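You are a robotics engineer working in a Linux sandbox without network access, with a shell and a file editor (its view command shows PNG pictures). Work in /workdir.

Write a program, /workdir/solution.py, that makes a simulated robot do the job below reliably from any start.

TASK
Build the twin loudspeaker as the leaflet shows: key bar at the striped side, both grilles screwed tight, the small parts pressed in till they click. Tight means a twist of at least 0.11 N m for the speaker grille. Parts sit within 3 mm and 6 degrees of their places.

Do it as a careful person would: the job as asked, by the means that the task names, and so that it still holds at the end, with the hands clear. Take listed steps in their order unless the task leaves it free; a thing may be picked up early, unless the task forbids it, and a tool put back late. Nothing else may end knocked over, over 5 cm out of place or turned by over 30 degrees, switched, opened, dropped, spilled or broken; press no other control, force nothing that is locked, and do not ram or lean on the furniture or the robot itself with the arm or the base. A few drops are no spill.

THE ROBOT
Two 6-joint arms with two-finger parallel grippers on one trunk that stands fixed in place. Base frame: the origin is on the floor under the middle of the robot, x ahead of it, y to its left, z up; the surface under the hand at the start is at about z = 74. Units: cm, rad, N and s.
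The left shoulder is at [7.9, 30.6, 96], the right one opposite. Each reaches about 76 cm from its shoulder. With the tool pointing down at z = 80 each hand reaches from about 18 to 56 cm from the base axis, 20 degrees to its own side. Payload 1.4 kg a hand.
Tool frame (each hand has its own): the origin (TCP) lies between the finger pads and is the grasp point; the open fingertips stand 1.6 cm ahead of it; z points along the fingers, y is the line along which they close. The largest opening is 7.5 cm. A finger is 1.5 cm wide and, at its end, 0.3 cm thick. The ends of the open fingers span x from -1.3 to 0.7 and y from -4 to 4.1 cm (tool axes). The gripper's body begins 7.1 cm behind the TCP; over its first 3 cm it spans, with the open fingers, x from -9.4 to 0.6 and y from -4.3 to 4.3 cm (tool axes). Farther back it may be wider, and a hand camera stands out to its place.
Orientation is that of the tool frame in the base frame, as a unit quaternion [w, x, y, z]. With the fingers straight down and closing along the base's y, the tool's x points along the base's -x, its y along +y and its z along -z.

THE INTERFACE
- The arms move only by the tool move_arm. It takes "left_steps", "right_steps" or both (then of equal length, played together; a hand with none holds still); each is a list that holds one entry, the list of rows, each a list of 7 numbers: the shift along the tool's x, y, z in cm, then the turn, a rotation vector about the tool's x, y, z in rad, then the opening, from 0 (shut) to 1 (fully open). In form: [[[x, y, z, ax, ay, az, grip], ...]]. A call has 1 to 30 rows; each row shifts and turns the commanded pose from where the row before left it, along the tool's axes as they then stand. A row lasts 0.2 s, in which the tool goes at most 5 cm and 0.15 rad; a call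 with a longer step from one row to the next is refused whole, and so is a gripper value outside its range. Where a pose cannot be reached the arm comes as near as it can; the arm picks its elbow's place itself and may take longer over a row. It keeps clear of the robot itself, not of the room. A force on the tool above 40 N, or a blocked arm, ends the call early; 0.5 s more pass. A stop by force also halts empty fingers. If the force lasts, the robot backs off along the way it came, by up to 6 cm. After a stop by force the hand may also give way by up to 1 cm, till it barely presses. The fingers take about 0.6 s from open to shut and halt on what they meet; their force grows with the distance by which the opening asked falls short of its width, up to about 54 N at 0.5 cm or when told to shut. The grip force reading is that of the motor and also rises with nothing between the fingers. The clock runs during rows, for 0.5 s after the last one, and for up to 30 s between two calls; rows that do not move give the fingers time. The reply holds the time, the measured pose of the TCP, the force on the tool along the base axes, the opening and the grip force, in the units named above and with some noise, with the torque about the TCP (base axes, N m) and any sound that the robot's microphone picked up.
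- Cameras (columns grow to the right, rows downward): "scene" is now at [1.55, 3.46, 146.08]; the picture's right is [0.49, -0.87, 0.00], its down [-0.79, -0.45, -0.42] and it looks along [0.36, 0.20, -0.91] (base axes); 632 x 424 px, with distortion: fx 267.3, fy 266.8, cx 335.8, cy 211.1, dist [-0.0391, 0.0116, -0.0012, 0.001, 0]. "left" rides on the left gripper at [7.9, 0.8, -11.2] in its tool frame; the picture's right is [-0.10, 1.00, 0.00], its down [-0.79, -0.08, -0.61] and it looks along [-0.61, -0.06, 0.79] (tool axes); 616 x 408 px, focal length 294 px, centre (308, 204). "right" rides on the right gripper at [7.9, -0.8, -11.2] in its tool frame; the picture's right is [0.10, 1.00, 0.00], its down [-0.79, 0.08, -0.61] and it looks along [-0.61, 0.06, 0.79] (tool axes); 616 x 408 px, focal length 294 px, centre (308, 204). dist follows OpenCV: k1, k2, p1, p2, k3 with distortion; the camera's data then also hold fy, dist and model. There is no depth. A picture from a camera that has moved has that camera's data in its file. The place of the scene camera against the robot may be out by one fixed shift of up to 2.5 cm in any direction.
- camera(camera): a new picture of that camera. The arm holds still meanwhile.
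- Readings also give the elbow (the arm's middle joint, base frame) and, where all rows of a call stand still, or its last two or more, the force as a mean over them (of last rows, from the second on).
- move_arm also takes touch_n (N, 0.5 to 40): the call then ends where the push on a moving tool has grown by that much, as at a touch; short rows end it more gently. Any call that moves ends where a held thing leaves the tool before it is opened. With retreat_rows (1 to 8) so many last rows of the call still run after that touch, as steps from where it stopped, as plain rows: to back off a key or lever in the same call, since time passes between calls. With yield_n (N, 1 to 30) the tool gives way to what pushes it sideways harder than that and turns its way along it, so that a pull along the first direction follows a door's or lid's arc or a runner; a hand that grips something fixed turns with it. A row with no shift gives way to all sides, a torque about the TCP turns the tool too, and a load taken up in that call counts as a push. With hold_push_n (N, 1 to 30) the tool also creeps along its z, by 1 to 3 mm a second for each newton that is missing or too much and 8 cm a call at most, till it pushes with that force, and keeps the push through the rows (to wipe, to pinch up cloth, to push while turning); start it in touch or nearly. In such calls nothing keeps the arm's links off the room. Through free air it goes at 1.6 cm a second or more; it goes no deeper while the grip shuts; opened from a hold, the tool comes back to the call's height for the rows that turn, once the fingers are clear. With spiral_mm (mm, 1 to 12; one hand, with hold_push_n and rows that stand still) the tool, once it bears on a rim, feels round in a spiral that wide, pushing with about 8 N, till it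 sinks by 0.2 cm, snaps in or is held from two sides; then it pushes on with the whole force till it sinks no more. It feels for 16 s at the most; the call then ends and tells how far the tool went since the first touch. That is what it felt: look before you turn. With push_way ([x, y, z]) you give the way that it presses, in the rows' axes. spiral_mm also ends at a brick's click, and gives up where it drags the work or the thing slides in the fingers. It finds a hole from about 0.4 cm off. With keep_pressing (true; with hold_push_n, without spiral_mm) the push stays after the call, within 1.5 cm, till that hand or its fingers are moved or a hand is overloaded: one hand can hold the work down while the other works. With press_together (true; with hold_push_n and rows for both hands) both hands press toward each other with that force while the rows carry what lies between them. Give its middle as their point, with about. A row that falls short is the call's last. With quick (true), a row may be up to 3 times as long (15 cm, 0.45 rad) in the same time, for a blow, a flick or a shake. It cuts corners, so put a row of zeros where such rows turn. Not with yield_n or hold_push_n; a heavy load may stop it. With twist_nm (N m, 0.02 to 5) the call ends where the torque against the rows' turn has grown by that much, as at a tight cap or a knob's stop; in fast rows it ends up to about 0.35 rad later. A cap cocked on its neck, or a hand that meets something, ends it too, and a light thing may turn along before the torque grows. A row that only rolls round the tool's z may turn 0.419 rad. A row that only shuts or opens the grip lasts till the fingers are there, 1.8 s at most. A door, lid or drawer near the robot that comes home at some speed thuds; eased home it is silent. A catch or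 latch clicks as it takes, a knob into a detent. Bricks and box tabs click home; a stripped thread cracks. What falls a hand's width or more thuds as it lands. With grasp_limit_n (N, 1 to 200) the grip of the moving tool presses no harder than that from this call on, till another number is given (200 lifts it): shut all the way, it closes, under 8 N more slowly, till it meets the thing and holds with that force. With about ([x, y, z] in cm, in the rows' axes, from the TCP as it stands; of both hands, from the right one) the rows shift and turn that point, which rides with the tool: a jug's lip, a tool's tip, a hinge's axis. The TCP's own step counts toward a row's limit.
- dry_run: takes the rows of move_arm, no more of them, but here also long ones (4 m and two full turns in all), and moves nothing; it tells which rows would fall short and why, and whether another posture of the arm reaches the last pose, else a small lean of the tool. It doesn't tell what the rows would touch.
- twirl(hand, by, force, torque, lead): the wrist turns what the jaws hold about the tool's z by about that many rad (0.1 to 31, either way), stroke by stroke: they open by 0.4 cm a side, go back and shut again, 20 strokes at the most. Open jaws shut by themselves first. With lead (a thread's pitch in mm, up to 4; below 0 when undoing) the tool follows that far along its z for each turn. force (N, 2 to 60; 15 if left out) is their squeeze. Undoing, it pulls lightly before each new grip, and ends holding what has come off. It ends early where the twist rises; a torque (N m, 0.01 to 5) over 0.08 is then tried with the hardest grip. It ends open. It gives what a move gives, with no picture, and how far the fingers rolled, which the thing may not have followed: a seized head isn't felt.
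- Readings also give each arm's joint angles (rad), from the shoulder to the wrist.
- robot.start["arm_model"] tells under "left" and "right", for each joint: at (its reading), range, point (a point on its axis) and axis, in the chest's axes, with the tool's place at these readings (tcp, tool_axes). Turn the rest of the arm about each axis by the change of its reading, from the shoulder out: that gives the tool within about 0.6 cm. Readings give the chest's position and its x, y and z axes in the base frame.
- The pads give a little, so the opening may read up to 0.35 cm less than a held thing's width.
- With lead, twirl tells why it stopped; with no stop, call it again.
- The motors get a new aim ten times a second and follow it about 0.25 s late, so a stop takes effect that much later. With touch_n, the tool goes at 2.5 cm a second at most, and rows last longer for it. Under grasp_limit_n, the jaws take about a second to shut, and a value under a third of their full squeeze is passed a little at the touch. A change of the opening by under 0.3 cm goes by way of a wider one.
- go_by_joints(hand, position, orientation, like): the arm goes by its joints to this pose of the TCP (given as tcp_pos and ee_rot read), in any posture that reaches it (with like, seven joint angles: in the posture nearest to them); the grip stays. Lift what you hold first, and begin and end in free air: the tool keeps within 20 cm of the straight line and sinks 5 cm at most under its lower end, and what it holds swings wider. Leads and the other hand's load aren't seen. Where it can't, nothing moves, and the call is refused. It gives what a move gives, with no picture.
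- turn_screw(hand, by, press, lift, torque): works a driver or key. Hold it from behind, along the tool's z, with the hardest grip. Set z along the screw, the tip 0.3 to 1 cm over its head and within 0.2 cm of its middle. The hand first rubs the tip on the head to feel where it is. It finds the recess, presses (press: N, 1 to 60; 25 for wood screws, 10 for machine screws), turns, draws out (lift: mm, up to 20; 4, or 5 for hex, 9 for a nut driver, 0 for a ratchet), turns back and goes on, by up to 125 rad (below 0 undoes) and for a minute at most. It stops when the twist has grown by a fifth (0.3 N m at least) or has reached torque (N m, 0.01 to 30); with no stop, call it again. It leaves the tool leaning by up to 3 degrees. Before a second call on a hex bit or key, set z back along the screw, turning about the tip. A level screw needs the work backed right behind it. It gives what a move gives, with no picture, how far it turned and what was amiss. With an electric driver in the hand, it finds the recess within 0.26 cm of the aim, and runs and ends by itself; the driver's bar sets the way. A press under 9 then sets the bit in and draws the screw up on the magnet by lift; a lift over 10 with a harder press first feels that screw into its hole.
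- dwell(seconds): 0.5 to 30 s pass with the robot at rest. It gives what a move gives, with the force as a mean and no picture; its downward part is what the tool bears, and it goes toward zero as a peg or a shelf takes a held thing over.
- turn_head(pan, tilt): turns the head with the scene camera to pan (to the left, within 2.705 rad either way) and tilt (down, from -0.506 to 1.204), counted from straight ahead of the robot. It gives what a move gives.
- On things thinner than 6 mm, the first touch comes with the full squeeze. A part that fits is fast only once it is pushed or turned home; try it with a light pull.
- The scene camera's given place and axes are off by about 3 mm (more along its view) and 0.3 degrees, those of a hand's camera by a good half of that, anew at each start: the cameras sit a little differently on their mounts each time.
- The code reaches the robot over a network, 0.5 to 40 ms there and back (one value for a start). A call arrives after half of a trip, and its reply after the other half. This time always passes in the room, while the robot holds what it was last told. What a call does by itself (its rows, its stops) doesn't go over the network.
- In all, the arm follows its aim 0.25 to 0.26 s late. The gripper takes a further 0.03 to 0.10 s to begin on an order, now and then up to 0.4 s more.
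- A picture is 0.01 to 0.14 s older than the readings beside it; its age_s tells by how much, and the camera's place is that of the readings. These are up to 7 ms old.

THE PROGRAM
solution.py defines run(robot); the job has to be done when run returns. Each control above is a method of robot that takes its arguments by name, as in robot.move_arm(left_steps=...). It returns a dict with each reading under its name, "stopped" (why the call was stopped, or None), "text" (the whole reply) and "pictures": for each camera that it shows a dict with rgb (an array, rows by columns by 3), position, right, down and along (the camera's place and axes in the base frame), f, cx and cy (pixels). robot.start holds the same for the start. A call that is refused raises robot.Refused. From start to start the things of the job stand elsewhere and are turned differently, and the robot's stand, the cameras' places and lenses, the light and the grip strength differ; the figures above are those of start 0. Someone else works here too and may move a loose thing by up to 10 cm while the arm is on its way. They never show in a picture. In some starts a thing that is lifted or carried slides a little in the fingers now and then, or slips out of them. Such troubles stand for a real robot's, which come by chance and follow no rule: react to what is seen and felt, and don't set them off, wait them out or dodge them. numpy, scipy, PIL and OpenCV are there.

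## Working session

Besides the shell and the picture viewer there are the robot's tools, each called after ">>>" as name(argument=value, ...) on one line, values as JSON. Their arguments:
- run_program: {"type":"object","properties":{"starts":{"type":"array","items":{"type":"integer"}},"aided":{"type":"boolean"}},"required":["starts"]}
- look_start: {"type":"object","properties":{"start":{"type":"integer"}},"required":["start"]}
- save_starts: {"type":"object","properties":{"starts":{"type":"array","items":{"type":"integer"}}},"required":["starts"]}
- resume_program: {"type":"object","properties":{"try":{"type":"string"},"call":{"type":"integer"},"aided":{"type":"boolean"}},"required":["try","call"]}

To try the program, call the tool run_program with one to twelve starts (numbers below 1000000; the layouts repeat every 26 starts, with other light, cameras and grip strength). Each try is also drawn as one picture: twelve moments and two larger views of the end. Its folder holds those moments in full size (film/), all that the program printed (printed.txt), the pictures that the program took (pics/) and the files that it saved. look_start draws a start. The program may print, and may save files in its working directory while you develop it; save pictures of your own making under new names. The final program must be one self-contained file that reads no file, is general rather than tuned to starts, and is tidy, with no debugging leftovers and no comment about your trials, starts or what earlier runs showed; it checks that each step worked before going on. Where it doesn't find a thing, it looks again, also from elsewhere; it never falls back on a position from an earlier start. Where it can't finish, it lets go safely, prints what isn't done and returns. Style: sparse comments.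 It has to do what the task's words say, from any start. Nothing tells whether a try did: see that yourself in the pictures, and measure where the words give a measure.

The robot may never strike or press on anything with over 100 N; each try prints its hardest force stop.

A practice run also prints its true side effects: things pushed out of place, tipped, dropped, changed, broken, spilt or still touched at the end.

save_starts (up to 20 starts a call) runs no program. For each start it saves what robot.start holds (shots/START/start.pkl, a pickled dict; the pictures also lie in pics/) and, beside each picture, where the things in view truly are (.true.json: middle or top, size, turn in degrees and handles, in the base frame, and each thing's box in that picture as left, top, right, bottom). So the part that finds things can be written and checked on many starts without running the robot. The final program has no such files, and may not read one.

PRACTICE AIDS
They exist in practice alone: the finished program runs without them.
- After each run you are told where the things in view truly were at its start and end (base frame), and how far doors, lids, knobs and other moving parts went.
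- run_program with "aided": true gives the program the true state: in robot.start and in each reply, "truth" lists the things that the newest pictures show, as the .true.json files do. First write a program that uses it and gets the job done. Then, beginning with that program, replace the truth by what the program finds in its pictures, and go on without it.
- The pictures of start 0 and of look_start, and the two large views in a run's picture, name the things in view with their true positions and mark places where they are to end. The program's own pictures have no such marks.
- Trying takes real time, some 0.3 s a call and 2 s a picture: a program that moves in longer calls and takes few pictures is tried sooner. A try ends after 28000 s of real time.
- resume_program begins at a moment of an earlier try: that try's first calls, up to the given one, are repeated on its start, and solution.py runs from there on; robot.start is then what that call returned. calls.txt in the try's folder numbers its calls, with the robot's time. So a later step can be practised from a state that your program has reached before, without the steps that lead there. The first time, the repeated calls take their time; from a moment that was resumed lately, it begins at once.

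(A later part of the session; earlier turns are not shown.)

```bash
cd /workdir; cat src/c_hand.py src/d_parts.py src/e_belief.py src/f_arm.py src/g_world.py
```

```text
# ---------------------------------------------------------------- the hand

OPEN = 7.5
TIP = 1.58


def finger_shape(width):
    """The outlines of both fingers as their own camera sees them."""
    S = Shape(0.14).pen(1, DARK)
    outer = [(0.593, 0.31, 1.4), (0.593, 0.782, -1.2), (0.593, 2.041, -4.2)]
    inner = [(-4.483, 0.189, -3), (-2.554, 0.088, -0.6), (-1.704, 0.046, 0.4), (-0.777, 0.013, 1.2)]
    for s in (1, -1):
        for line in (outer, inner, [(0.593, 0.24, 1.503), (0.593, 0.02, 1.503)]):
            P = ((np.array(line) + [0, width / 2, 0]) * [1, s, 1])[::-s]
            for a, b in zip(P, P[1:]):
                S.line(a, b, 0.01)
    return S


def gripper_mask(view, mount, width):
    """The pixels of a hand camera that its own gripper covers."""
    mask = np.zeros((view.h, view.w), np.uint8)
    mask[284:] = 1
    tip = [(0.6, 0, 1.5), (0.6, 0.28, 1.5), (-0.4, 0, 1.55), (-0.4, 0.28, 1.55)]
    mid = [(0.6, 0.1, -1.2), (0.6, 0.78, -1.2), (-1.68, 0.05, 0.4), (-3.05, 0.12, -1.2)]
    root = [(0.6, 2.3, -4.8), (0.6, 2.65, -5.5), (0.6, 2.65, -7), (0.6, 0.3, -5.5), (-6.6, 0.3, -5.5)]
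    for s in (1, -1):
        for part in (tip + mid, mid + root):
            pts = (np.array(part) + [0, width / 2, 0]) * [1, s, 1]
            cv2.fillConvexPoly(mask, cv2.convexHull(np.rint(view.lens(mount.inv(pts))).astype(np.int32)), 1)
    return cv2.dilate(mask, np.ones((3, 3), np.uint8)) > 0


def finger_points(width):
    pts = []
    for z in (TIP, 1.2, 0.8, 0.3, -0.3, -1.2, -2, -3, -4, -5.5, -7):
        back = np.interp(z, [-7, -5.5, 0.4, 1.2, TIP], [-7.2, -6.6, -1.7, -0.8, -0.45])
        thick = np.interp(z, [-5.5, -1.2, TIP], [2.6, 0.78, 0.28])
        for x in np.linspace(back, 0.6, 3 if z > 0 else 5):
            pts += [(x, s * (width / 2 + t), z) for s in (1, -1) for t in (0, thick)]
    return np.array(pts)


def body_points(side):
    body = [(x, y, z) for x in (-9.4, -6, -3, 0.7) for y in (-5.5, -2, 2, 5.5) for z in (-7.1, -10.2)]
    wrist = [(-4.4 + 4 * np.cos(a), 4 * np.sin(a), z) for a in np.arange(6) * PI / 3 for z in (-14, -19, -25)]
    lens = cam_mount(side)([(x, y, z) for x in (-1.3, 1.3) for y in (-1.3, 1.3) for z in (-2.6, 0)])
    return np.r_[body, wrist, lens, [(2, 0, -13.5), (5, 0, -13)]]


# ---------------------------------------------------------------- the parts
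# Each frame has its origin under the part's middle. The case's striped side faces -y.

POSTS = [(a * 9.9, b * 4.4) for a in (-1, 1) for b in (1, -1)]
COLLARS = [(-6.4, 1.2), (6.4, 1.2)]
KEYS = {"red": -5.0, "white": -2.2, "yellow": 0.6, "knob": 4.6}
DECK = 4.4


def case_shape(inside=True):
    S = Shape()
    for s in (1, -1):
        S.box(0, s * 5.69, 11.3, 0.11, 0, 5).box(s * 11.19, 0, 0.11, 5.8, 0, 5)
    S.pen(1, LIGHT, TEAL).rect(0, 0, 11.28, 5.78, 5, 0.4).pen(1, TEAL).rect(0, 0, 11.28, 5.78, 0, 0.4)
    S.pen(0.7, LIGHT).rect(0, 0, 11.055, 5.555, 5, 0.3, hole=True)
    if not inside:
        return S
    for x, y in POSTS:
        S.box(x, y, 0.795, 0.795, 0.4, 4.41).pen(1, LIGHT).rect(x, y, 0.795, 0.795, 4.41, 0.25)
        S.pen(1.5, LIGHT).rect(x, y, 0.29, 0.29, 4.41, 0.05, hole=True)
    S.pen(0.7, LIGHT)
    for x, y, u, v, half in ((5, 3.8, 2.79, 1.47, 0.45), (-5, 3.8, 2.79, 1.47, 0.45), (-4.8, -1.4, 3.79, 2.13, 0.7)):
        for a in (1, -1):
            for b in (1, -1):
                for bar in ((x + a * u, y + b * (v - half + 0.09), 0.09, half),
                            (x + a * (u - half + 0.09), y + b * v, half, 0.09)):
                    S.box(*bar, 0.4, 1.31).rect(*bar, 1.31, 0.1)
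    for a in (1, -1):
        S.ring(4.8 + a * 2.7, -1.4 + a * 1.7, 0.29, 0.85)
    return S


def baffle_shape(loose=True):
    S = Shape()
    holes = [(*c, 1.955) for c in COLLARS] + [(0, 3.3, 1.03), (0, -0.5, 1.03)] + [(*p, 0.32) for p in POSTS]
    S.box(0, 0, 10.94, 5.44, 0.02, 0.48, holes)
    if loose:
        S.pen(1, LIGHT, DARK).rect(0, 0, 10.94, 5.44, 0.48, 0.2).pen(1, DARK).rect(0, 0, 10.94, 5.44, 0.02, 0.2)
    for x, y, r in holes:
        S.pen(1 if r > 1 else 2, LIGHT, DARK if loose else ANY).ring(x, y, r, 0.48, hole=True)
        if loose:
            S.pen(1, DARK).ring(x, y, r, 0.02, hole=True)
    S.pen(0.6, LIGHT)
    for x, y in COLLARS:
        S.drum(x, y, 2.495, 0.48, 0.92, 2.31).ring(x, y, 2.495, 0.92).ring(x, y, 2.31, 0.92, hole=True)
    S.box(0, -3.8, 6.6, 1.2, 0.48, 1.4).rect(0, -3.8, 6.6, 1.2, 1.4, 0.3)
    for name, x in KEYS.items():
        S.pen(2, LIGHT).ring(x, -3.8, 0.32, 1.4, hole=True)
        if name != "knob":
            S.pen(1.2, LIGHT).ring(x, -3.8, 0.72, 1.4, hole=True).ring(x, -3.8, 0.91, 1.4)
    return S


# ---------------------------------------------------------------- what is believed

class Belief:
    """One Kalman filter over the errors of the arms and cameras and the poses of all things."""

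    def __init__(self):
        self.x, self.P, self.things = np.zeros(0), np.zeros((0, 0)), []

    def block(self, sigma, mean=0.0):
        n, m = len(self.x), len(sigma)
        self.x = np.r_[self.x, np.zeros(m) + mean]
        self.P = np.pad(self.P, (0, m))
        self.reset(slice(n, n + m), sigma)
        return slice(n, n + m)

    def reset(self, at, sigma):
        self.P[at] = self.P[:, at] = 0
        self.loosen(at, sigma)

    def loosen(self, at, sigma):
        self.P[at, at] += np.diag(np.square(sigma))

    def fade(self, at, keep, sigma):
        self.x[at] *= keep
        self.P[at] *= keep
        self.P[:, at] *= keep
        self.loosen(at, np.asarray(sigma) * np.sqrt(1 - keep ** 2))

    def rows(self, *parts):
        G = np.zeros((len(parts[0][1]), len(self.x)))
        for at, J in parts:
            G[:, at] += J
        return G

    def spread(self, G):
        return G @ self.P @ G.T

    def learn(self, G, S, change, info):
        """G x had the covariance S, and a measurement with that information has moved it by change."""
        K = self.P @ G.T @ np.linalg.inv(S)
        self.x += K @ change
        self.P -= K @ (S - np.linalg.inv(np.linalg.inv(S) + info)) @ K.T
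        self.P = (self.P + self.P.T) / 2
        for thing in self.things:
            thing.pose = thing.pose.nudged(self.x[thing.at])
            self.x[thing.at] = 0


def carried(point, to):
    """Maps a small shift and turn about point to the same motion about to."""
    T = np.eye(6)
    T[:3, 3:] = -skew(to - point)
    return T


# ---------------------------------------------------------------- an arm

MOUNT, ZERO, GIVE, STAND, SLACK, WANDER = slice(0, 6), slice(6, 12), slice(12, 18), slice(18, 23), slice(23, 29), slice(29, 35)
WANDER_SIGMA = np.radians([0.07, 0.07, 0.1, 0.12, 0.08, 0.12])
BACKLASH = np.radians([0.125, 0.01, 0.01, 0.02, 0.05, 0.03])


class Arm:
    """Tracks the aim that the robot holds, and models where the hand truly is for a joint reading."""

    def __init__(self, robot, side, belief):
        self.robot, self.side, self.belief = robot, side, belief
        self.at = belief.block(np.r_[0.15, 0.15, 0.18, [0.0025] * 3, [0.04] * 6, 0, 0.003, 0.004, 0.012, 0.012, 0.012,
                                     [0.3] * 3, 0.015, 0.02, 0.35 * BACKLASH, WANDER_SIGMA])
        self.x[SLACK], self.x[GIVE] = BACKLASH, [0, 0.002, 0.002, 0.011, 0.011, 0.011]
        self.q, self.slack, self.bias, self.load = None, np.zeros(6), np.zeros(6), 0.0
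        self.grip, self.held, self.hold, self.told = 1.0, None, None, []
        self.note(robot.start)
        self.aim = self.q.copy()
        self.body = body_points(side)

    @property
    def x(self):
        return self.belief.x[self.at]

    @property
    def mount(self):
        return cam_mount(self.side).nudged(self.x[MOUNT])

    @property
    def tool(self):
        return self.model(self.q)[0]

    def torques(self, q):
        pts, axes, tool = chain(self.side, q)
        spots = [(pts[1] + pts[2]) / 2, (pts[2] + pts[3]) / 2, (pts[3] + pts[4]) / 2,
                 tool([-4.4, 0, -15]), tool([-4, 0, -9]), tool.p]
        mass = np.triu(np.ones((6, 6)), -1) * [1.3, 1.0, 0.45, 0.4, 0.7, self.load]
        lever = mass @ spots - mass.sum(1)[:, None] * pts
        return 0.0981 * (lever[:, 0] * axes[:, 1] - lever[:, 1] * axes[:, 0])

    def stand(self):
        x, p = self.x[STAND], shoulder(self.side)
        return Pose(p + x[:3], rotm([x[3], x[4], 0])) @ Pose(-p)

    def bent(self, q):
        x = self.x
        return x[ZERO] + x[GIVE] * self.torques(q) - x[SLACK] * self.slack + x[WANDER]

    def model(self, q):
        """The tool's true pose, and how it changes with the arm's errors."""
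        pts, axes, tool = chain(self.side, q + self.bent(q))
        J = np.vstack([np.cross(axes, tool.p - pts).T, axes.T])
        A = np.c_[np.zeros((6, 6)), J, J * self.torques(q), carried(pts[0], tool.p)[:, :5], -J * self.slack, J]
        return self.stand() @ tool, A

    def joints(self, pose, margin=0.03):
        """The readings at which the tool truly has this pose, or None."""
        true = ik(self.side, self.stand().inv @ pose)
        if true is None:
            return None
        q = true - self.bent(true - self.x[ZERO])
        return q if np.all(q > Q_LO + margin) and np.all(q < Q_HI - margin) and q[2] > BEND + 0.1 + 2 * margin else None

    def note(self, reply):
        q = np.delete(reply[self.side + "_joint angles"], 2)
        self.read = Pose(reply[self.side + "_tcp_pos"],
                         Rotation.from_quat(np.roll(reply[self.side + "_ee_rot"], -1)).as_matrix())
        J = jacobian(self.side, q)
        noise = np.diag(np.square([8, 8, 8, 0.7, 0.7, 0.7]))
        self.moved(q + J.T @ np.linalg.solve(J @ J.T + noise, self.read.minus(fk(self.side, q))))
        self.width, self.force = reply[self.side + "_gripper_width"], np.array(reply[self.side + "_force"])
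        self.reply = reply

    def moved(self, q):
        if self.q is not None:
            step = q - self.q
            self.slack = np.clip(self.slack + step / BACKLASH, -1, 1)
            at = slice(self.at.start + WANDER.start, self.at.stop)
            self.belief.fade(at, np.exp(-norm(step) / 0.5 - 0.03 * min(norm(step) / 0.005, 1)), WANDER_SIGMA)
        self.q = q

    def view(self, pic=None):
        """A picture of the hand's camera, placed as the model has it."""
        view = View(pic or self.robot.camera(camera=self.side)["pictures"][self.side])
        nominal = cam_mount(self.side)
        self.told.append((self.read.inv @ view.told).minus(nominal))
        read = view.told @ nominal.nudged(np.median(self.told, 0)).inv
        J = jacobian(self.side, self.q)
        self.moved(self.q + J.T @ np.linalg.solve(J @ J.T + np.eye(6) * 0.01, read.minus(fk(self.side, self.q))))
        view.blind, view.owner = gripper_mask(view, self.mount, self.width), self
        self.place_camera(view)
        return view

    def place_camera(self, view):
        tool, A = self.model(self.q)
        view.cam = tool @ self.mount
        A = carried(tool.p, view.cam.p) @ A
        A[:, MOUNT] = np.kron(np.eye(2), tool.R)
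        view.errors = self.at, A

    def find_fingers(self, view):
        """Learn how the camera sits on the hand from where it sees the fingers."""
        blind, view.blind, view.cam = view.blind, np.zeros_like(view.blind), self.mount
        view.blind[284:] = True
        G = self.belief.rows((slice(self.at.start, self.at.start + 6), -carried(view.cam.p, np.zeros(3))))
        S = self.belief.spread(G) + np.diag(np.square([0.015, 0.008, 0.015, 0.001, 0.001, 0.001]))
        fit = seek(view, finger_shape(self.width), Pose(), np.linalg.inv(S), 11, reaches=(4, 3, 2, 1.5, 1.5))
        if fit.match > 0.6:
            self.belief.learn(G, S, fit.pose.minus(Pose()), fit.info)
        view.blind = gripper_mask(view, self.mount, self.width)
        self.place_camera(view)
        return fit.match > 0.6

    def friction(self, q):
        """How far each joint trails its aim."""
        t = np.abs(self.torques(q))
        return np.radians([0.17, 0.1 + 0.065 * t[1], 0.1 + 0.07 * t[2], 0.28 + 0.1 * t[3], 0.33, 0.25])

    def row(self, a, b, grip):
        step = a.inv @ b
        return [*map(float, step.p), *map(float, rotv(step.R)), float(grip)]

    def send(self, rows, **options):
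        reply = self.robot.move_arm(**{self.side + "_steps": [rows]}, **options)
        self.note(reply)
        return reply

    def play(self, path, speed=1.0, rest=0, **options):
        """Lead the aim through joint positions. Tells whether it got to the last one."""
        rows, pose = [], fk(self.side, self.aim)
        for a, b in zip([self.aim] + path, path):
            v = jacobian(self.side, (a + b) / 2) @ (b - a)
            n = int(max(norm(v[:3]) / 4.9, norm(v[3:]) / 0.147) / speed) + 1
            while True:
                poses = [pose] + [fk(self.side, a + (b - a) * (i + 1) / n) for i in range(n)]
                leg = np.array([self.row(p, r, self.grip) for p, r in zip(poses, poses[1:])])
                if norm(leg[:, :3]).max() < 4.95 * speed and norm(leg[:, 3:6]).max() < 0.149:
                    break
                n += 1
            rows, pose = rows + leg.tolist(), poses[-1]
        rows += [self.row(pose, pose, self.grip)] * rest
        for i in range(0, len(rows), 30):
            reply = self.send(rows[i:i + 30], **options)
            if reply["stopped"] or "out of reach" in reply["text"]:
                self.aim = self.q + self.bias
                return False
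        self.aim = path[-1]
        return True

    def lead(self, path, **options):
        """Like play, for readings to be reached: the aim runs ahead of them by the joints' friction."""
        aims, way = [], np.clip((self.aim - self.bias - self.q) / self.friction(self.q), -1, 1)
        for a, b in zip([self.q] + path, path):
            way = np.clip(way + (b - a) / np.radians(0.1), -1, 1) * (np.abs(b - a) > np.radians(0.03))
            aims.append(np.clip(b + self.bias + way * self.friction(b), Q_LO + 0.01, Q_HI - 0.01))
        for aim in aims:
            aim[2] = max(aim[2], BEND + 0.08)
        done = self.play(aims, **options)
        if done and "touch_n" not in options:
            self.bias += 0.25 * np.clip(path[-1] - self.q, -0.01, 0.01) * (np.abs(b - a) > 0.02)
        return done

    def line(self, goal, start=None, step=1.5):
        """Readings along a straight way of the tool, or None."""
        start = start or self.tool
        d = goal.minus(start)
        n = int(max(norm(d[:3]) / step, norm(d[3:]) / 0.14)) + 1
        path = [self.joints(start.nudged(d * (i + 1) / n), 0.0) for i in range(n)]
        return None if any(q is None for q in path) else path

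    def settle(self, goal, within, tries=8, point=(0, 0, 0), turn=0.012):
        """Creep till a point of the tool is within so much of its place. Small errors are left to the wrist."""
        push = np.ones(6)
        for _ in range(tries + 1):
            tool, A = self.model(self.q)
            miss = np.r_[goal(point) - tool(point), goal.minus(tool)[3:]]
            if np.all(np.abs(miss[:3]) < within) and norm(miss[3:]) < turn or _ == tries:
                break
            J = carried(tool.p, tool(point)) @ A[:, ZERO]
            weight = np.r_[1 / (np.zeros(3) + within), [1.6 / turn] * 3]
            step = self.fewest_joints(J * weight[:, None], miss * weight)
            play, lag, before = self.friction(self.q), self.aim - self.bias - self.q, self.q
            ahead = np.sign(step) * np.maximum(play * push, lag * np.sign(step))
            aim = np.clip(self.q + step + self.bias + np.where(step == 0, 0.3 * lag, ahead), Q_LO + 0.01, Q_HI - 0.01)
            aim[2] = max(aim[2], BEND + 0.08)
            if not self.play([aim]):
                break
        return np.abs(miss[:3] / within).max() < 1 and norm(miss[3:]) < turn

    @staticmethod
    def fewest_joints(J, miss):
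        """The step that removes most of the miss, given that each joint that moves lands a little off."""
        scatter = norm(J, 0) * np.radians([0.08, 0.15, 0.15, 0.13, 0.12, 0.12])
        best = np.inf, None
        for n in range(1, 64):
            use = np.array([n >> j & 1 for j in range(6)], bool)
            step = np.zeros(6)
            step[use] = np.linalg.solve(J[:, use].T @ J[:, use] + np.eye(use.sum()) / 0.04 ** 2, J[:, use].T @ miss)
            cost = norm(miss - J @ step) ** 2 + 0.5 * (scatter[use] ** 2).sum()
            if cost < best[0]:
                best = cost, step
        return best[1]

    def set_grip(self, width, rest=1, **options):
        self.grip = float(np.clip(width / OPEN, 0, 1))
        return self.send([[0.0] * 6 + [self.grip]] * rest, **options)


# ---------------------------------------------------------------- the things

class Thing:
    def __init__(self, belief, kind, pose, spread=2.0):
        self.belief, self.kind, self.shape = belief, kind, SHAPES[kind]
        self.at = belief.block(np.ones(6))
        self.put(pose, spread)
        belief.things.append(self)

    def put(self, pose, spread, turn=None):
        self.pose = pose
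        self.belief.reset(self.at, [spread, spread, 0.01, 0.001, 0.001, turn or 0.1 * spread])

    def stir(self, shift, turn):
        self.belief.loosen(self.at, [shift, shift, 0, 0, 0, turn])

    def expected(self, view):
        """How the thing's apparent pose hangs on the belief, and its covariance."""
        at, A = view.errors
        G = self.belief.rows((self.at, np.eye(6)), (at, -carried(view.cam.p, self.pose.p) @ A))
        ray = self.pose.p - view.cam.p
        S = self.belief.spread(G) + np.diag(np.square([0.012] * 3 + [0.0012] * 3))
        S[:3, :3] += np.outer(ray, ray) * (0.0012 * norm(ray) / self.shape.size) ** 2
        return G, S

    def observe(self, view, others=(), least=0.45):
        G, S = self.expected(view)
        reach = 3 * np.sqrt(np.trace(S[:3, :3]) / 2) * view.f[0] / norm(self.pose.p - view.cam.p)
        turn = np.sqrt(S[5, 5])
        info = np.linalg.inv(S)
        if reach < 4:
            fit = track(view, self.shape, self.pose, info, others, (3, 2, 1.5, 1.5))
        else:
            steps = min(int(2 * turn * self.shape.size / 1.2), 4)
            turns = np.arange(-steps, steps + 1) * 1.2 / self.shape.size
            fit = seek(view, self.shape, self.pose, info, min(reach, 70), others, turns)
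        change = fit.pose.minus(self.pose)
        fit.surprise = change @ info @ change
        fit.good = fit.match > least and fit.surprise < 40 and fit.count > 5
        if fit.good:
            self.belief.learn(G, S, change, fit.info)
            view.owner.place_camera(view)
        return fit
```

```bash
cd /workdir; cat dev/t_collect.py dev/t_servo.py lib.py data.py fit_parts.py truths.py mont.py; ls runs/013_start2 runs/013_start8 runs/006_start0 shots/0
```

```text
import pickle
np.set_printoptions(precision=2,suppress=True,linewidth=170)
SHAPES={'case':case_shape(),'baffle':baffle_shape()}
for S in SHAPES.values(): S.size=20
def lookpose(a,P,az,pitch,dist,px=(308,110)):
    R=rz(az)@ry(-pitch)@DOWN;m=a.mount
    d=unit(R@m.R@[(px[0]-308)/293.7,(px[1]-204)/293.7,1])
    return Pose(np.array(P)-d*dist-R@m.p,R)
def lowest(a,pose): return pose(np.r_[a.body,finger_points(7.5)])[:,2].min()
def travel(a,g):
    q=a.joints(g);t=a.tool
    def up(p):
        h=max(0,83.5-lowest(a,p))
        while a.joints(p.shifted(UP*h),0) is None and h>0: h-=.5
        return p.shifted(UP*max(h,0))
    q0,q1=a.joints(up(t),0),a.joints(up(g),0)
    if q0 is None: q0=a.q
    for lift in np.arange(0,.6,.05):
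        mid=(q0+q1)/2-[0,lift,0,0,0,0]
        if min(lowest(a,a.model(u+(v-u)*k)[0]) for u,v in((q0,mid),(mid,q1)) for k in (.25,.5,.75))>82.5: break
    return a.lead([q0,mid,q1]+(a.line(g,up(g)) or [q]))
def run(robot):
    B=Belief();rng=np.random.default_rng(0);A={s:Arm(robot,s,B) for s in SIDES};out=[]
    T={(t['name'],tuple(t['centre'])):t for t in robot.start['truth']}
    big={}
    for t in T.values():
        k={'speaker case':'case','baffle plate':'baffle'}.get(t['name'])
        if k: big[k]=Thing(B,k,flat(*t['centre'][:2],np.radians(t['yaw'])),.04);big[k].put(big[k].pose,.04,.006)
    park=lambda a: travel(a,Pose([22,-52*SIDES[a.side],100],rz(-SIDES[a.side])@DOWN))
    for side,a in A.items(): a.find_fingers(a.view(robot.start['pictures'][side]));park(a)
    for side,a in A.items():
        n=0;sh=shoulder(side)
        for k in range(3000):
            th=list(big.values())[rng.integers(len(big))];P=th.pose.p+[*rng.uniform(-3,3,2),3]
            g=lookpose(a,P,np.arctan2(*(P-sh)[1::-1])+rng.uniform(-1.6,1.6),rng.uniform(-.2,.7),rng.uniform(19,28))
            if a.joints(g,.1) is None or g(a.body)[:,0].min()<20 or lowest(a,g)<84 or g(a.body)[:,0].max()>66: continue
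            travel(a,g);r=robot.camera(camera=side);v=a.view(r['pictures'][side]);p0=th.pose
            for t in r.get('truth',[]): T.setdefault((t['name'],tuple(t['centre'])),t)
            f=th.observe(v);print(side,th.kind,f,'%.0f'%f.surprise,f.pose.minus(p0)*[10,10,10,57,57,57]);n+=1
            if n>=10: break
        print(np.degrees(a.x[ZERO]),np.degrees(a.x[GIVE]),a.x[STAND][:3],np.degrees(a.x[STAND][3:]),np.degrees(a.x[SLACK]))
        park(a)
    for side,a in A.items():
        sh=shoulder(side);done=set()
        while True:
            todo=[k for k,t in T.items() if k not in done and (t['centre'][1]>0)==(side=='left') and t['size'][0]<10]
            if not todo: break
            k=todo[0];done.add(k);t=T[k];P=np.array(t['centre']);n=0;az0=np.arctan2(*(P-sh)[1::-1])
            for az,pitch,dist in ((0,.0,17),(0,.3,16),(0,.65,16),(.9,.55,16),(-.9,.45,16),(.5,.75,16.5),(-.4,.8,17)):
                g=lookpose(a,P,az0+az,pitch,dist+.3*t['size'][0],(308,120 if pitch<.4 else 175))
                pts=g(np.r_[a.body,finger_points(7.5)])
                if a.joints(g,.06) is None or pts[:,0].min()<20 or pts[:,0].max()>69 or lowest(a,g)<75.5: continue
                if any(((np.abs(th.pose.inv(pts)-[0,0,0])-[12.5,7,6.5 if th.kind=='case' else 3]).max(1)<0).any() for th in big.values()): continue
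                if any(((np.hypot(*(pts[:,:2]-u['centre'][:2]).T)<u['size'][0]/2+1.6)&(pts[:,2]<u['foot_top_z'][1]+.6)).any() for u in T.values() if u['size'][0]<10): continue
                if not travel(a,g): print('short')
                r=robot.camera(camera=side);v=a.view(r['pictures'][side])
                for u in r.get('truth',[]): T.setdefault((u['name'],tuple(u['centre'])),u)
                out.append((t,side,r['pictures'][side],v.cam.p,v.cam.R,a.mount.p,a.mount.R));n+=1
                if n>=4: break
        park(a)
    pickle.dump(out,open('out.pkl','wb'));print(len(out),len(T))

import pickle
np.set_printoptions(precision=2,suppress=True,linewidth=170)
def run(robot):
    B=Belief();rng=np.random.default_rng(0)
    for side in SIDES:
        a=Arm(robot,side,B);print(a.find_fingers(a.view(robot.start['pictures'][side])),a.x[MOUNT])
        s=SIDES[side]
        a.lead([a.joints(Pose([25,-50*s,100],rz(-s)@DOWN))])
    for side in ('right',):
      for r,pitch in ((38,0),(50,.3),(69,.9)):
        R=rz(-.6)@ry(-pitch)@DOWN;p=np.array([6+r*np.cos(.6),-30-r*np.sin(.6),84])
        a.lead([a.joints(Pose(p,R))])
        for k in range(8):
            g=Pose(p+np.r_[rng.normal(0,.3,2),0],R)
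            a.lead(a.line(g.shifted(UP*2)));a.lead(a.line(g))
            errs=[(a.tool.p-g.p)*10]
            for i in range(8):
                ok=a.settle(g,np.array([.05,.05,.08]),1,turn=.02);errs.append((a.tool.p-g.p)*10)
                if ok: break
            print(r,len(errs)-1,errs[0],np.array([norm(e[:2]) for e in errs]),errs[-1],np.degrees(g.minus(a.tool)[3:]))
        print(np.degrees(a.bias),np.degrees(a.aim-a.q))
import glob,pickle,time,sys
for _f in sorted(glob.glob('/workdir/src/*.py')): exec(compile(open(_f).read(),_f,'exec'))
from mont import mont
from grid import grid
np.set_printoptions(precision=2,suppress=True,linewidth=170)
def draw(view,items,k=2,box=None,gam=.7,flip=True):
    im=cv2.resize((255*(view.rgb/255.)**gam).astype(np.uint8),None,fx=k,fy=k,interpolation=cv2.INTER_CUBIC)
    for it in items:
        P,uv,n,w,cue=view.outline(*it)
        for u in uv: cv2.circle(im,tuple(np.rint(((u+.5)*k-.5)*8).astype(int)),6,(255,60,0),-1,cv2.LINE_AA,3)
    if box is not None:
        x0,y0,x1,y1=[int(max(0,b)*k) for b in box];im=im[y0:y1,x0:x1]
    return im[::-1,::-1].copy() if flip else im
def rectify(view,pose,z,hx,hy,k=60,gam=.7,st=1):
    xs=np.arange(-hx,hx,1/k);ys=np.arange(hy,-hy,-1/k)
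    X,Y=np.meshgrid(xs,ys);uv=view.project(pose(np.stack([X,Y,np.full_like(X,z)],-1)))
    im=cv2.remap((255*(view.rgb/255.)**gam).astype(np.uint8),uv.astype(np.float32),None,cv2.INTER_CUBIC)
    for x in np.arange(-int(hx),hx,st):
        for y in np.arange(-int(hy),hy,st):
            cv2.circle(im,(int(round((x+hx)*k)),int(round((hy-y)*k))),2 if x*y==0 else 1,(255,0,0),-1)
    return im
def bundle(make,th,views,poses,free,reaches=(4,3,2,2,1.5,1.5),psig=(1,1,1,.1,.1,.1),tsig=.2,others=None):
    th=dict(th);th0=dict(th);poses=list(poses);p0=list(poses);m=len(free)
    for reach in reaches:
        S=make(**th);D=[make(**{**th,k:th[k]+1e-5}) for k in free]
        N=m+6*len(views);H=np.zeros((N,N));b=np.zeros(N);rs=[]
        for i,(v,pose) in enumerate(zip(views,poses)):
            eye=pose.inv(v.cam.p);PA=S.edges(eye)[0]
            P,uv,n,w,cue=v.outline(S,pose,others[i] if others else ())
            from scipy.spatial import cKDTree
            idx=cKDTree(PA).query(P)[1]
            d,g=v.snap(uv,n,cue,reach);X=pose(P)
            dn=np.stack([((v.project(X+e*.01)-uv)*n).sum(1)*100 for e in np.eye(3)],1)
            J=np.zeros((len(P),N));J[:,m+6*i:m+6*i+6]=np.c_[dn,np.cross(X-pose.p,dn)]
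            for j,Sd in enumerate(D):
                Pd=Sd.edges(eye)[0]
                if len(Pd)==len(PA): J[:,j]=((((Pd-PA)[idx]*1e5)@pose.R.T)*dn).sum(1)
            k=w*g*g/(g*g+25)/(1+(d/max(.5*reach,.6))**2)**2/.25
            H+=J.T@(J*k[:,None]);b+=J.T@(k*d);rs.append((w*g*g/(g*g+4)*np.exp(-(d/.9)**2)).sum()/w.sum())
            I=prior_info(psig);H[m+6*i:m+6*i+6,m+6*i:m+6*i+6]+=I;b[m+6*i:m+6*i+6]+=I@p0[i].minus(pose)
        for j,k in enumerate(free): H[j,j]+=1/tsig**2;b[j]+=(th0[k]-th[k])/tsig**2
        x=np.linalg.solve(H,b)
        for j,k in enumerate(free): th[k]+=x[j]
        poses=[p.nudged(x[m+6*i:m+6*i+6]) for i,p in enumerate(poses)]
    sd=np.sqrt(np.diag(np.linalg.inv(H)))
    print('match',np.array(rs));print(', '.join(f'{k}={th[k]:.3f}({sd[j]:.3f})' for j,k in enumerate(free)))
    return th,poses
def hview(r,side,w=7.5):
    v=View(r['pictures'][side]);v.blind=gripper_mask(v,cam_mount(side),w);return v
from lib import *
def load(runs=('013_start2','013_start8')):
    out=[]
    for r in runs:
        for t,side,pic,p,R,mp,mR in pickle.load(open(f'runs/{r}/out.pkl','rb')):
            v=View(pic);v.cam=Pose(p,R);v.blind=gripper_mask(v,Pose(mp,mR),7.5)
            out.append((t['name'],v,flat(*t['centre'][:2],np.radians(t['yaw'])),t))
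    return out
def crop(v,pose,t,items=(),size=230):
    c=v.project(np.array(t['centre']));r=.72*max(t['size'])*294/norm(v.cam.p-t['centre'])+6
    k=size/(2*r);M=np.array([[-k,0,size/2+k*c[0]],[0,-k,size/2+k*c[1]]])
    im=cv2.warpAffine((255*(v.rgb/255.)**.75).astype(np.uint8),M,(size,size),flags=cv2.INTER_CUBIC)
    for it in items:
        for u in v.outline(*it)[1]: cv2.circle(im,tuple(np.rint((M@[*u,1])*8).astype(int)),6,(255,0,255),-1,cv2.LINE_AA,3)
    return im
if __name__=='__main__':
    D=load();D=sorted([d for d in D if d[0] not in('damping pad','battery pack')],key=lambda d:d[0])
    import collections;print(collections.Counter(d[0] for d in D));print({d[0]:(d[3]['size'],d[3]['foot_top_z']) for d in D})
    mont([crop(v,p,t,size=180) for n,v,p,t in D],10,'v/a.png')
from data import *
D=load()
def rivet(r=.7,z0=1.35,z1=1.95,rim=.05,rs=.25,col=ANY):
    S=Shape(.12).turned(r,z0,z1,col,rim=rim)
    return S.drum(0,0,rs,0,z0).pen(.5,col).flank(0,0,rs,.1,rs,z0).pen(.5,ANY,col,True).ring(0,0,rs-.03,0)
def button(z0=.65,z1=1.55,**k): return rivet(z0=z0,z1=z1,col=YELLOW,**k)
def rbutton(z0=.65,z1=1.55,**k): return rivet(z0=z0,z1=z1,col=RED,**k)
def tube(r=1.35,z0=2.9,z1=3.4,rim=.02,rs=.95,ri=.8,zb=0.):
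    S=Shape(.16).turned(r,z0,z1,RED,rim=rim)
    return S.drum(0,0,rs,0,z0).pen(1,RED).flank(0,0,rs,.1,rs,z0).pen(1,ANY,RED,True).ring(0,0,rs,zb).pen(1,LIGHT).ring(0,0,ri,z1,hole=True)
def tweeter(r=1.35,z0=1.2,z1=1.8,rim=.04,rs=.95,ri=.8):
    S=Shape(.16).turned(r,z0,z1,ANY,ANY,rim=rim)
    return S.drum(0,0,rs,0,z0).pen(.5,ANY).flank(0,0,rs,.1,rs,z0).pen(.5,ANY,ANY,True).ring(0,0,rs,0).drum(0,0,.6,z1,z1+.25).pen(1.5,LIGHT).ring(0,0,ri,z1,hole=True)
def driver(r=2.2,z0=2.4,z1=3.,rim=.01,rs=1.25,zs=1.,rc=1.85,rd=1.25):
    S=Shape(.22).drum(0,0,r,z0,z1).pen(1,LIGHT,DARK).ring(0,0,r-rim,z1).pen(1,ANY,DARK,True).ring(0,0,r,z0).pen(1,DARK).flank(0,0,r,z0,r,z1)
    S.flank(0,0,rd,zs,rc,z0).drum(0,0,rs,0,z0).pen(1,ANY,DARK,True).ring(0,0,rs,zs).pen(.5).flank(0,0,rs,0,rs,zs).ring(0,0,rs,0)
    return S
def grille(r=2.9,z0=0.,z1=1.0,rim=.02): return Shape(.25).turned(r,z0,z1,ANY,rim=rim)
def pad(a=2.5,b=1.2,z1=2.): return Shape(.2).block(0,0,a,b,0,z1,ANY)
def radio(a=.9,b=1.3,z0=.55,z1=.7,c=.75,d=1.15,z2=1.35,e=.55,f=.8):
    S=Shape(.12).box(0,0,a,b,z0,z1).pen(1,ANY,RED,True).rect(0,0,a,b,z0).pen(1,ANY,RED).rect(0,0,a,b,z1)
    S.box(0,0,c,d,z1,z2).pen(1,LIGHT,RED).rect(0,0,c,d,z2).pen(1.5,RED).rect(0,0,e,f,z2+.03,hole=True)
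    return S
def amp(a=3.3,b=2.3,t=.16,hx=.3,ha=1.,hb=1.,hz=1.4,sx=-2.2,sa=.45,sb=1.,sz=.85,ia=.16,ib=.7,rh=.25,cx=2.4,cy=-.9,cy2=.1,cr=.35,cz=1.2,px=2.7,py=1.7,hy=0.,sy=0.):
    S=Shape(.18).box(0,0,a,b,0,t).pen(1,LIGHT,GREEN).rect(0,0,a,b,t,.15).pen(1,ANY,GREEN,True).rect(0,0,a,b,0,.15)
    S.box(hx,hy,ha,hb,t,hz).pen(.6,LIGHT).rect(hx,hy,ha,hb,t).rect(hx,hy,ha,hb,hz)
    S.box(sx,sy,sa,sb,t,sz).pen(1,LIGHT,GREY).rect(sx,sy,sa,sb,sz).pen(1,DARK).rect(sx,sy,sa,sb,t).pen(1,LIGHT).rect(sx,sy,ia,ib,sz,.02,hole=True)
    for s in (1,-1): S.pen(1.5,GREEN).ring(s*px,s*py,rh,t,hole=True)
    for y in (cy,cy2): S.drum(cx,y,cr,t,cz).pen(.7,GREY).ring(cx,y,cr,cz).flank(cx,y,cr,t,cr,cz)
    return S
def battery(a=3.45,b=1.8,z0=.2,z1=1.6,la=.8,lb=1.2,lx=0.):
    S=Shape(.22).box(0,0,a,b,z0,z1).pen(1,LIGHT,BLUE).rect(0,0,a,b,z1,.5).pen(1,ANY,BLUE,True).rect(0,0,a,b,z0,.5)
    return S.pen(1,BLUE).rect(lx,0,la,lb,1.8,hole=True)
import inspect
def go(name,make,free,extra=(),**fix):
    V=[d for d in D if d[0] in name]
    th={k:p.default for k,p in inspect.signature(make).parameters.items() if p.default is not inspect._empty};th.update(fix)
    for k in free: th.setdefault(k,inspect.signature(rivet).parameters[k].default if k not in th else 0)
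    I=prior_info([.2,.2,.12,.004,.004,.02]);S=make(**th)
    F=[seek(v,S,p,I,12) for n,v,p,t in V];keep=[i for i,f in enumerate(F) if f.match>.2];V=[V[i] for i in keep]
    ps=[Pose([*F[i].pose.p[:2],74],rz(F[i].pose.yaw)) for i in keep]
    print(name);th,ps=bundle(make,th,[d[1] for d in V],ps,free,psig=(.3,.3,.1,.004,.004,.02),tsig=.3)
    print(' dz',np.array([p.p[2]-74 for p in ps]))
    S=make(**th);return [crop(v,p,t,[(S,q)],size=300) for (n,v,p,t),q in list(zip(V,ps))[1:][:3]]
if __name__=='__main__':
    ims=go('push rivet',rivet,['r','z0','rim','rs'])+go('yellow button',button,['r','z0','rim'])+go('red button',rbutton,['r','z0','rim'])+go('bass tube',tube,['r','z0','rs','ri','zb'])
    ims+=go('tweeter',tweeter,['r','z0','z1','rs','ri'])+go('speaker driver',driver,['r','z0','rs','zs','rc','rd'])+go('speaker grille',grille,['r','z1'])
    ims+=go('damping pad',pad,['a','b','z1'])+go('radio module',radio,['a','b','z0','z1','c','d','e','f'])+go('amplifier board',amp,[])+go('battery pack',battery,['a','b','z0','z1','la','lb'])
    mont(ims,6,'v/a.png')
import json,numpy as np
def truth(s,d=None):
    out=[]
    for cam in ('scene','left','right'):
        for t in json.load(open(f'shots/{s}/pics/000_{cam}.true.json'))['things']:
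            if not any(o['name']==t['name'] and o['centre']==t['centre'] for o in out): out.append(t)
    return out
if __name__=='__main__':
  for s in range(26):
    T=truth(s)
    far=sorted([(round(min(np.hypot(t['centre'][0]-6,t['centre'][1]-y) for y in (30,-30))),t['name'].split()[-1]) for t in T])[::-1][:3]
    c=[t for t in T if t['name']=='speaker case']
    print(s,len(T),c and (c[0]['centre'][:2],c[0]['yaw']),[(t['name'],t['tilt'],t['centre'][2]) for t in T if t.get('tilt',0)>2 ],far)
  print(set(t['name'] for s in range(26) for t in truth(s)))
import pickle,numpy as np,cv2,sys
def mont(ims,cols,out,scale=1):
    ims=[cv2.resize(i,None,fx=scale,fy=scale,interpolation=cv2.INTER_CUBIC) if scale!=1 else i for i in ims]
    h=max(i.shape[0] for i in ims);w=max(i.shape[1] for i in ims)
    rows=(len(ims)+cols-1)//cols
    M=np.zeros((rows*h,cols*w,3),np.uint8)
    for k,i in enumerate(ims):
        M[(k//cols)*h:(k//cols)*h+i.shape[0],(k%cols)*w:(k%cols)*w+i.shape[1]]=i
    cv2.imwrite(out,M[...,::-1])
if __name__=='__main__':
    for g in range(3):
        ims=[]
        for s in range(g*9,min(26,g*9+9)):
            try: d=pickle.load(open(f'shots/{s}/start.pkl','rb'))
            except: continue
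            im=d['pictures']['scene']['rgb'].copy()
            cv2.putText(im,str(s),(5,25),0,1,(255,255,0),2)
            ims.append(im)
        mont(ims,3,f'v/scenes{g}.png')
runs/006_start0:
calls.txt
film
film.png
out.pkl
pics
printed.txt
solution.py

runs/013_start2:
calls.txt
film
film.png
out.pkl
pics
printed.txt
solution.py

runs/013_start8:
calls.txt
film
film.png
out.pkl
pics
printed.txt
solution.py

shots/0:
pics
start.pkl
```

View /workdir/start0/pics/000_scene.png

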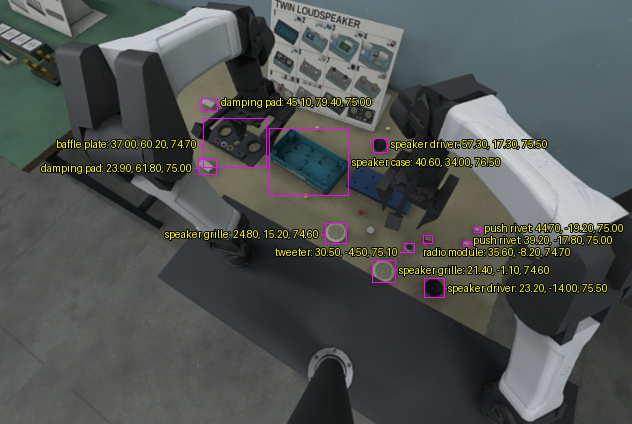

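```bash
cd /workdir; python data.py; python truths.py | cut -c1-220; ls v
```

```text
Counter({'push rivet': 14, 'speaker grille': 13, 'speaker driver': 11, 'bass tube': 6, 'radio module': 4, 'amplifier board': 3, 'tweeter': 3, 'red button': 2, 'yellow button': 2})
{'amplifier board': ([6.6, 4.6, 1.4], [74.0, 75.4]), 'bass tube': ([2.7, 2.7, 3.4], [74.0, 77.4]), 'push rivet': ([1.4, 1.4, 2.0], [74.0, 75.9]), 'radio module': ([1.8, 2.6, 1.4], [74.0, 75.4]), 'red button': ([1.4, 1.4, 1.6], [74.0, 75.5]), 'speaker driver': ([4.4, 4.4, 3.0], [74.0, 77.0]), 'speaker grille': ([5.9, 5.9, 1.2], [74.0, 75.1]), 'tweeter': ([2.7, 2.7, 2.2], [74.0, 76.2]), 'yellow button': ([1.4, 1.4, 1.6], [74.0, 75.5])}
0 16 ([40.6, 34.0], -96.0) [] [(63, 'pad'), (62, 'tube'), (56, 'pack')]
1 16 ([62.1, -3.2], -93.0) [] [(67, 'driver'), (62, 'case'), (60, 'pad')]
2 16 ([53.0, 5.0], -90.0) [] [(55, 'tweeter'), (53, 'case'), (52, 'rivet')]
3 16 ([59.7, 8.7], -139.0) [] [(67, 'grille'), (65, 'board'), (62, 'rivet')]
4 16 ([54.5, 14.0], 98.0) [] [(72, 'module'), (68, 'pack'), (66, 'tweeter')]
5 16 ([53.0, 15.0], -90.0) [('tweeter', 3, 75.1)] [(66, 'driver'), (65, 'button'), (62, 'rivet')]
6 16 ([55.4, 5.0], 91.0) [] [(62, 'module'), (61, 'rivet'), (59, 'pad')]
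7 16 ([53.8, 10.2], -98.0) [] [(61, 'tube'), (61, 'module'), (54, 'plate')]
8 16 ([54.8, -4.7], -92.0) [] [(60, 'driver'), (55, 'case'), (54, 'pad')]
9 16 ([57.0, 14.8], 0.0) [('radio module', 38, 74.9)] [(74, 'driver'), (66, 'tweeter'), (65, 'pad')]
10 16 ([53.0, 5.0], -90.0) [] [(67, 'module'), (65, 'tweeter'), (61, 'driver')]
11 16 ([52.9, 3.7], -92.0) [] [(69, 'driver'), (67, 'rivet'), (63, 'driver')]
12 16 ([54.7, 5.9], 107.0) [] [(72, 'module'), (60, 'rivet'), (59, 'rivet')]
13 16 ([55.6, 7.7], -64.0) [] [(72, 'driver'), (61, 'pad'), (54, 'pack')]
14 16 ([54.7, 6.5], -89.0) [] [(61, 'module'), (54, 'case'), (53, 'pad')]
15 16 ([58.3, -3.7], 100.0) [] [(64, 'pad'), (59, 'case'), (56, 'grille')]
16 16 ([52.4, 3.5], -89.0) [] [(64, 'rivet'), (64, 'rivet'), (60, 'pad')]
17 16 ([50.6, 5.9], -88.0) [] [(65, 'tweeter'), (63, 'driver'), (58, 'tube')]
18 16 ([54.7, 17.1], -93.0) [] [(72, 'pad'), (64, 'tweeter'), (64, 'tube')]
19 16 ([53.0, 10.0], -90.0) [] [(68, 'driver'), (63, 'pack'), (57, 'plate')]
20 16 ([28.6, -26.1], 75.0) [] [(58, 'pad'), (53, 'driver'), (50, 'pack')]
21 16 ([40.2, 29.1], 6.0) [] [(63, 'tube'), (61, 'driver'), (54, 'driver')]
22 16 ([54.0, 10.0], -104.0) [] [(71, 'rivet'), (69, 'pad'), (65, 'module')]
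23 16 ([53.0, 10.0], -90.0) [] [(64, 'rivet'), (59, 'board'), (58, 'tube')]
24 16 ([55.9, 17.5], -101.0) [] [(67, 'rivet'), (63, 'pack'), (62, 'rivet')]
25 16 ([32.6, 26.8], -180.0) [] [(74, 'pad'), (59, 'tweeter'), (55, 'board')]
{'speaker grille', 'battery pack', 'white button', 'baffle plate', 'amplifier board', 'bass tube', 'damping pad', 'radio module', 'speaker driver', 'tweeter', 'red button', 'push rivet', 'speaker case'}
a.png
b.png
c.png
d.png
scenes0.png
scenes1.png
scenes2.png
```

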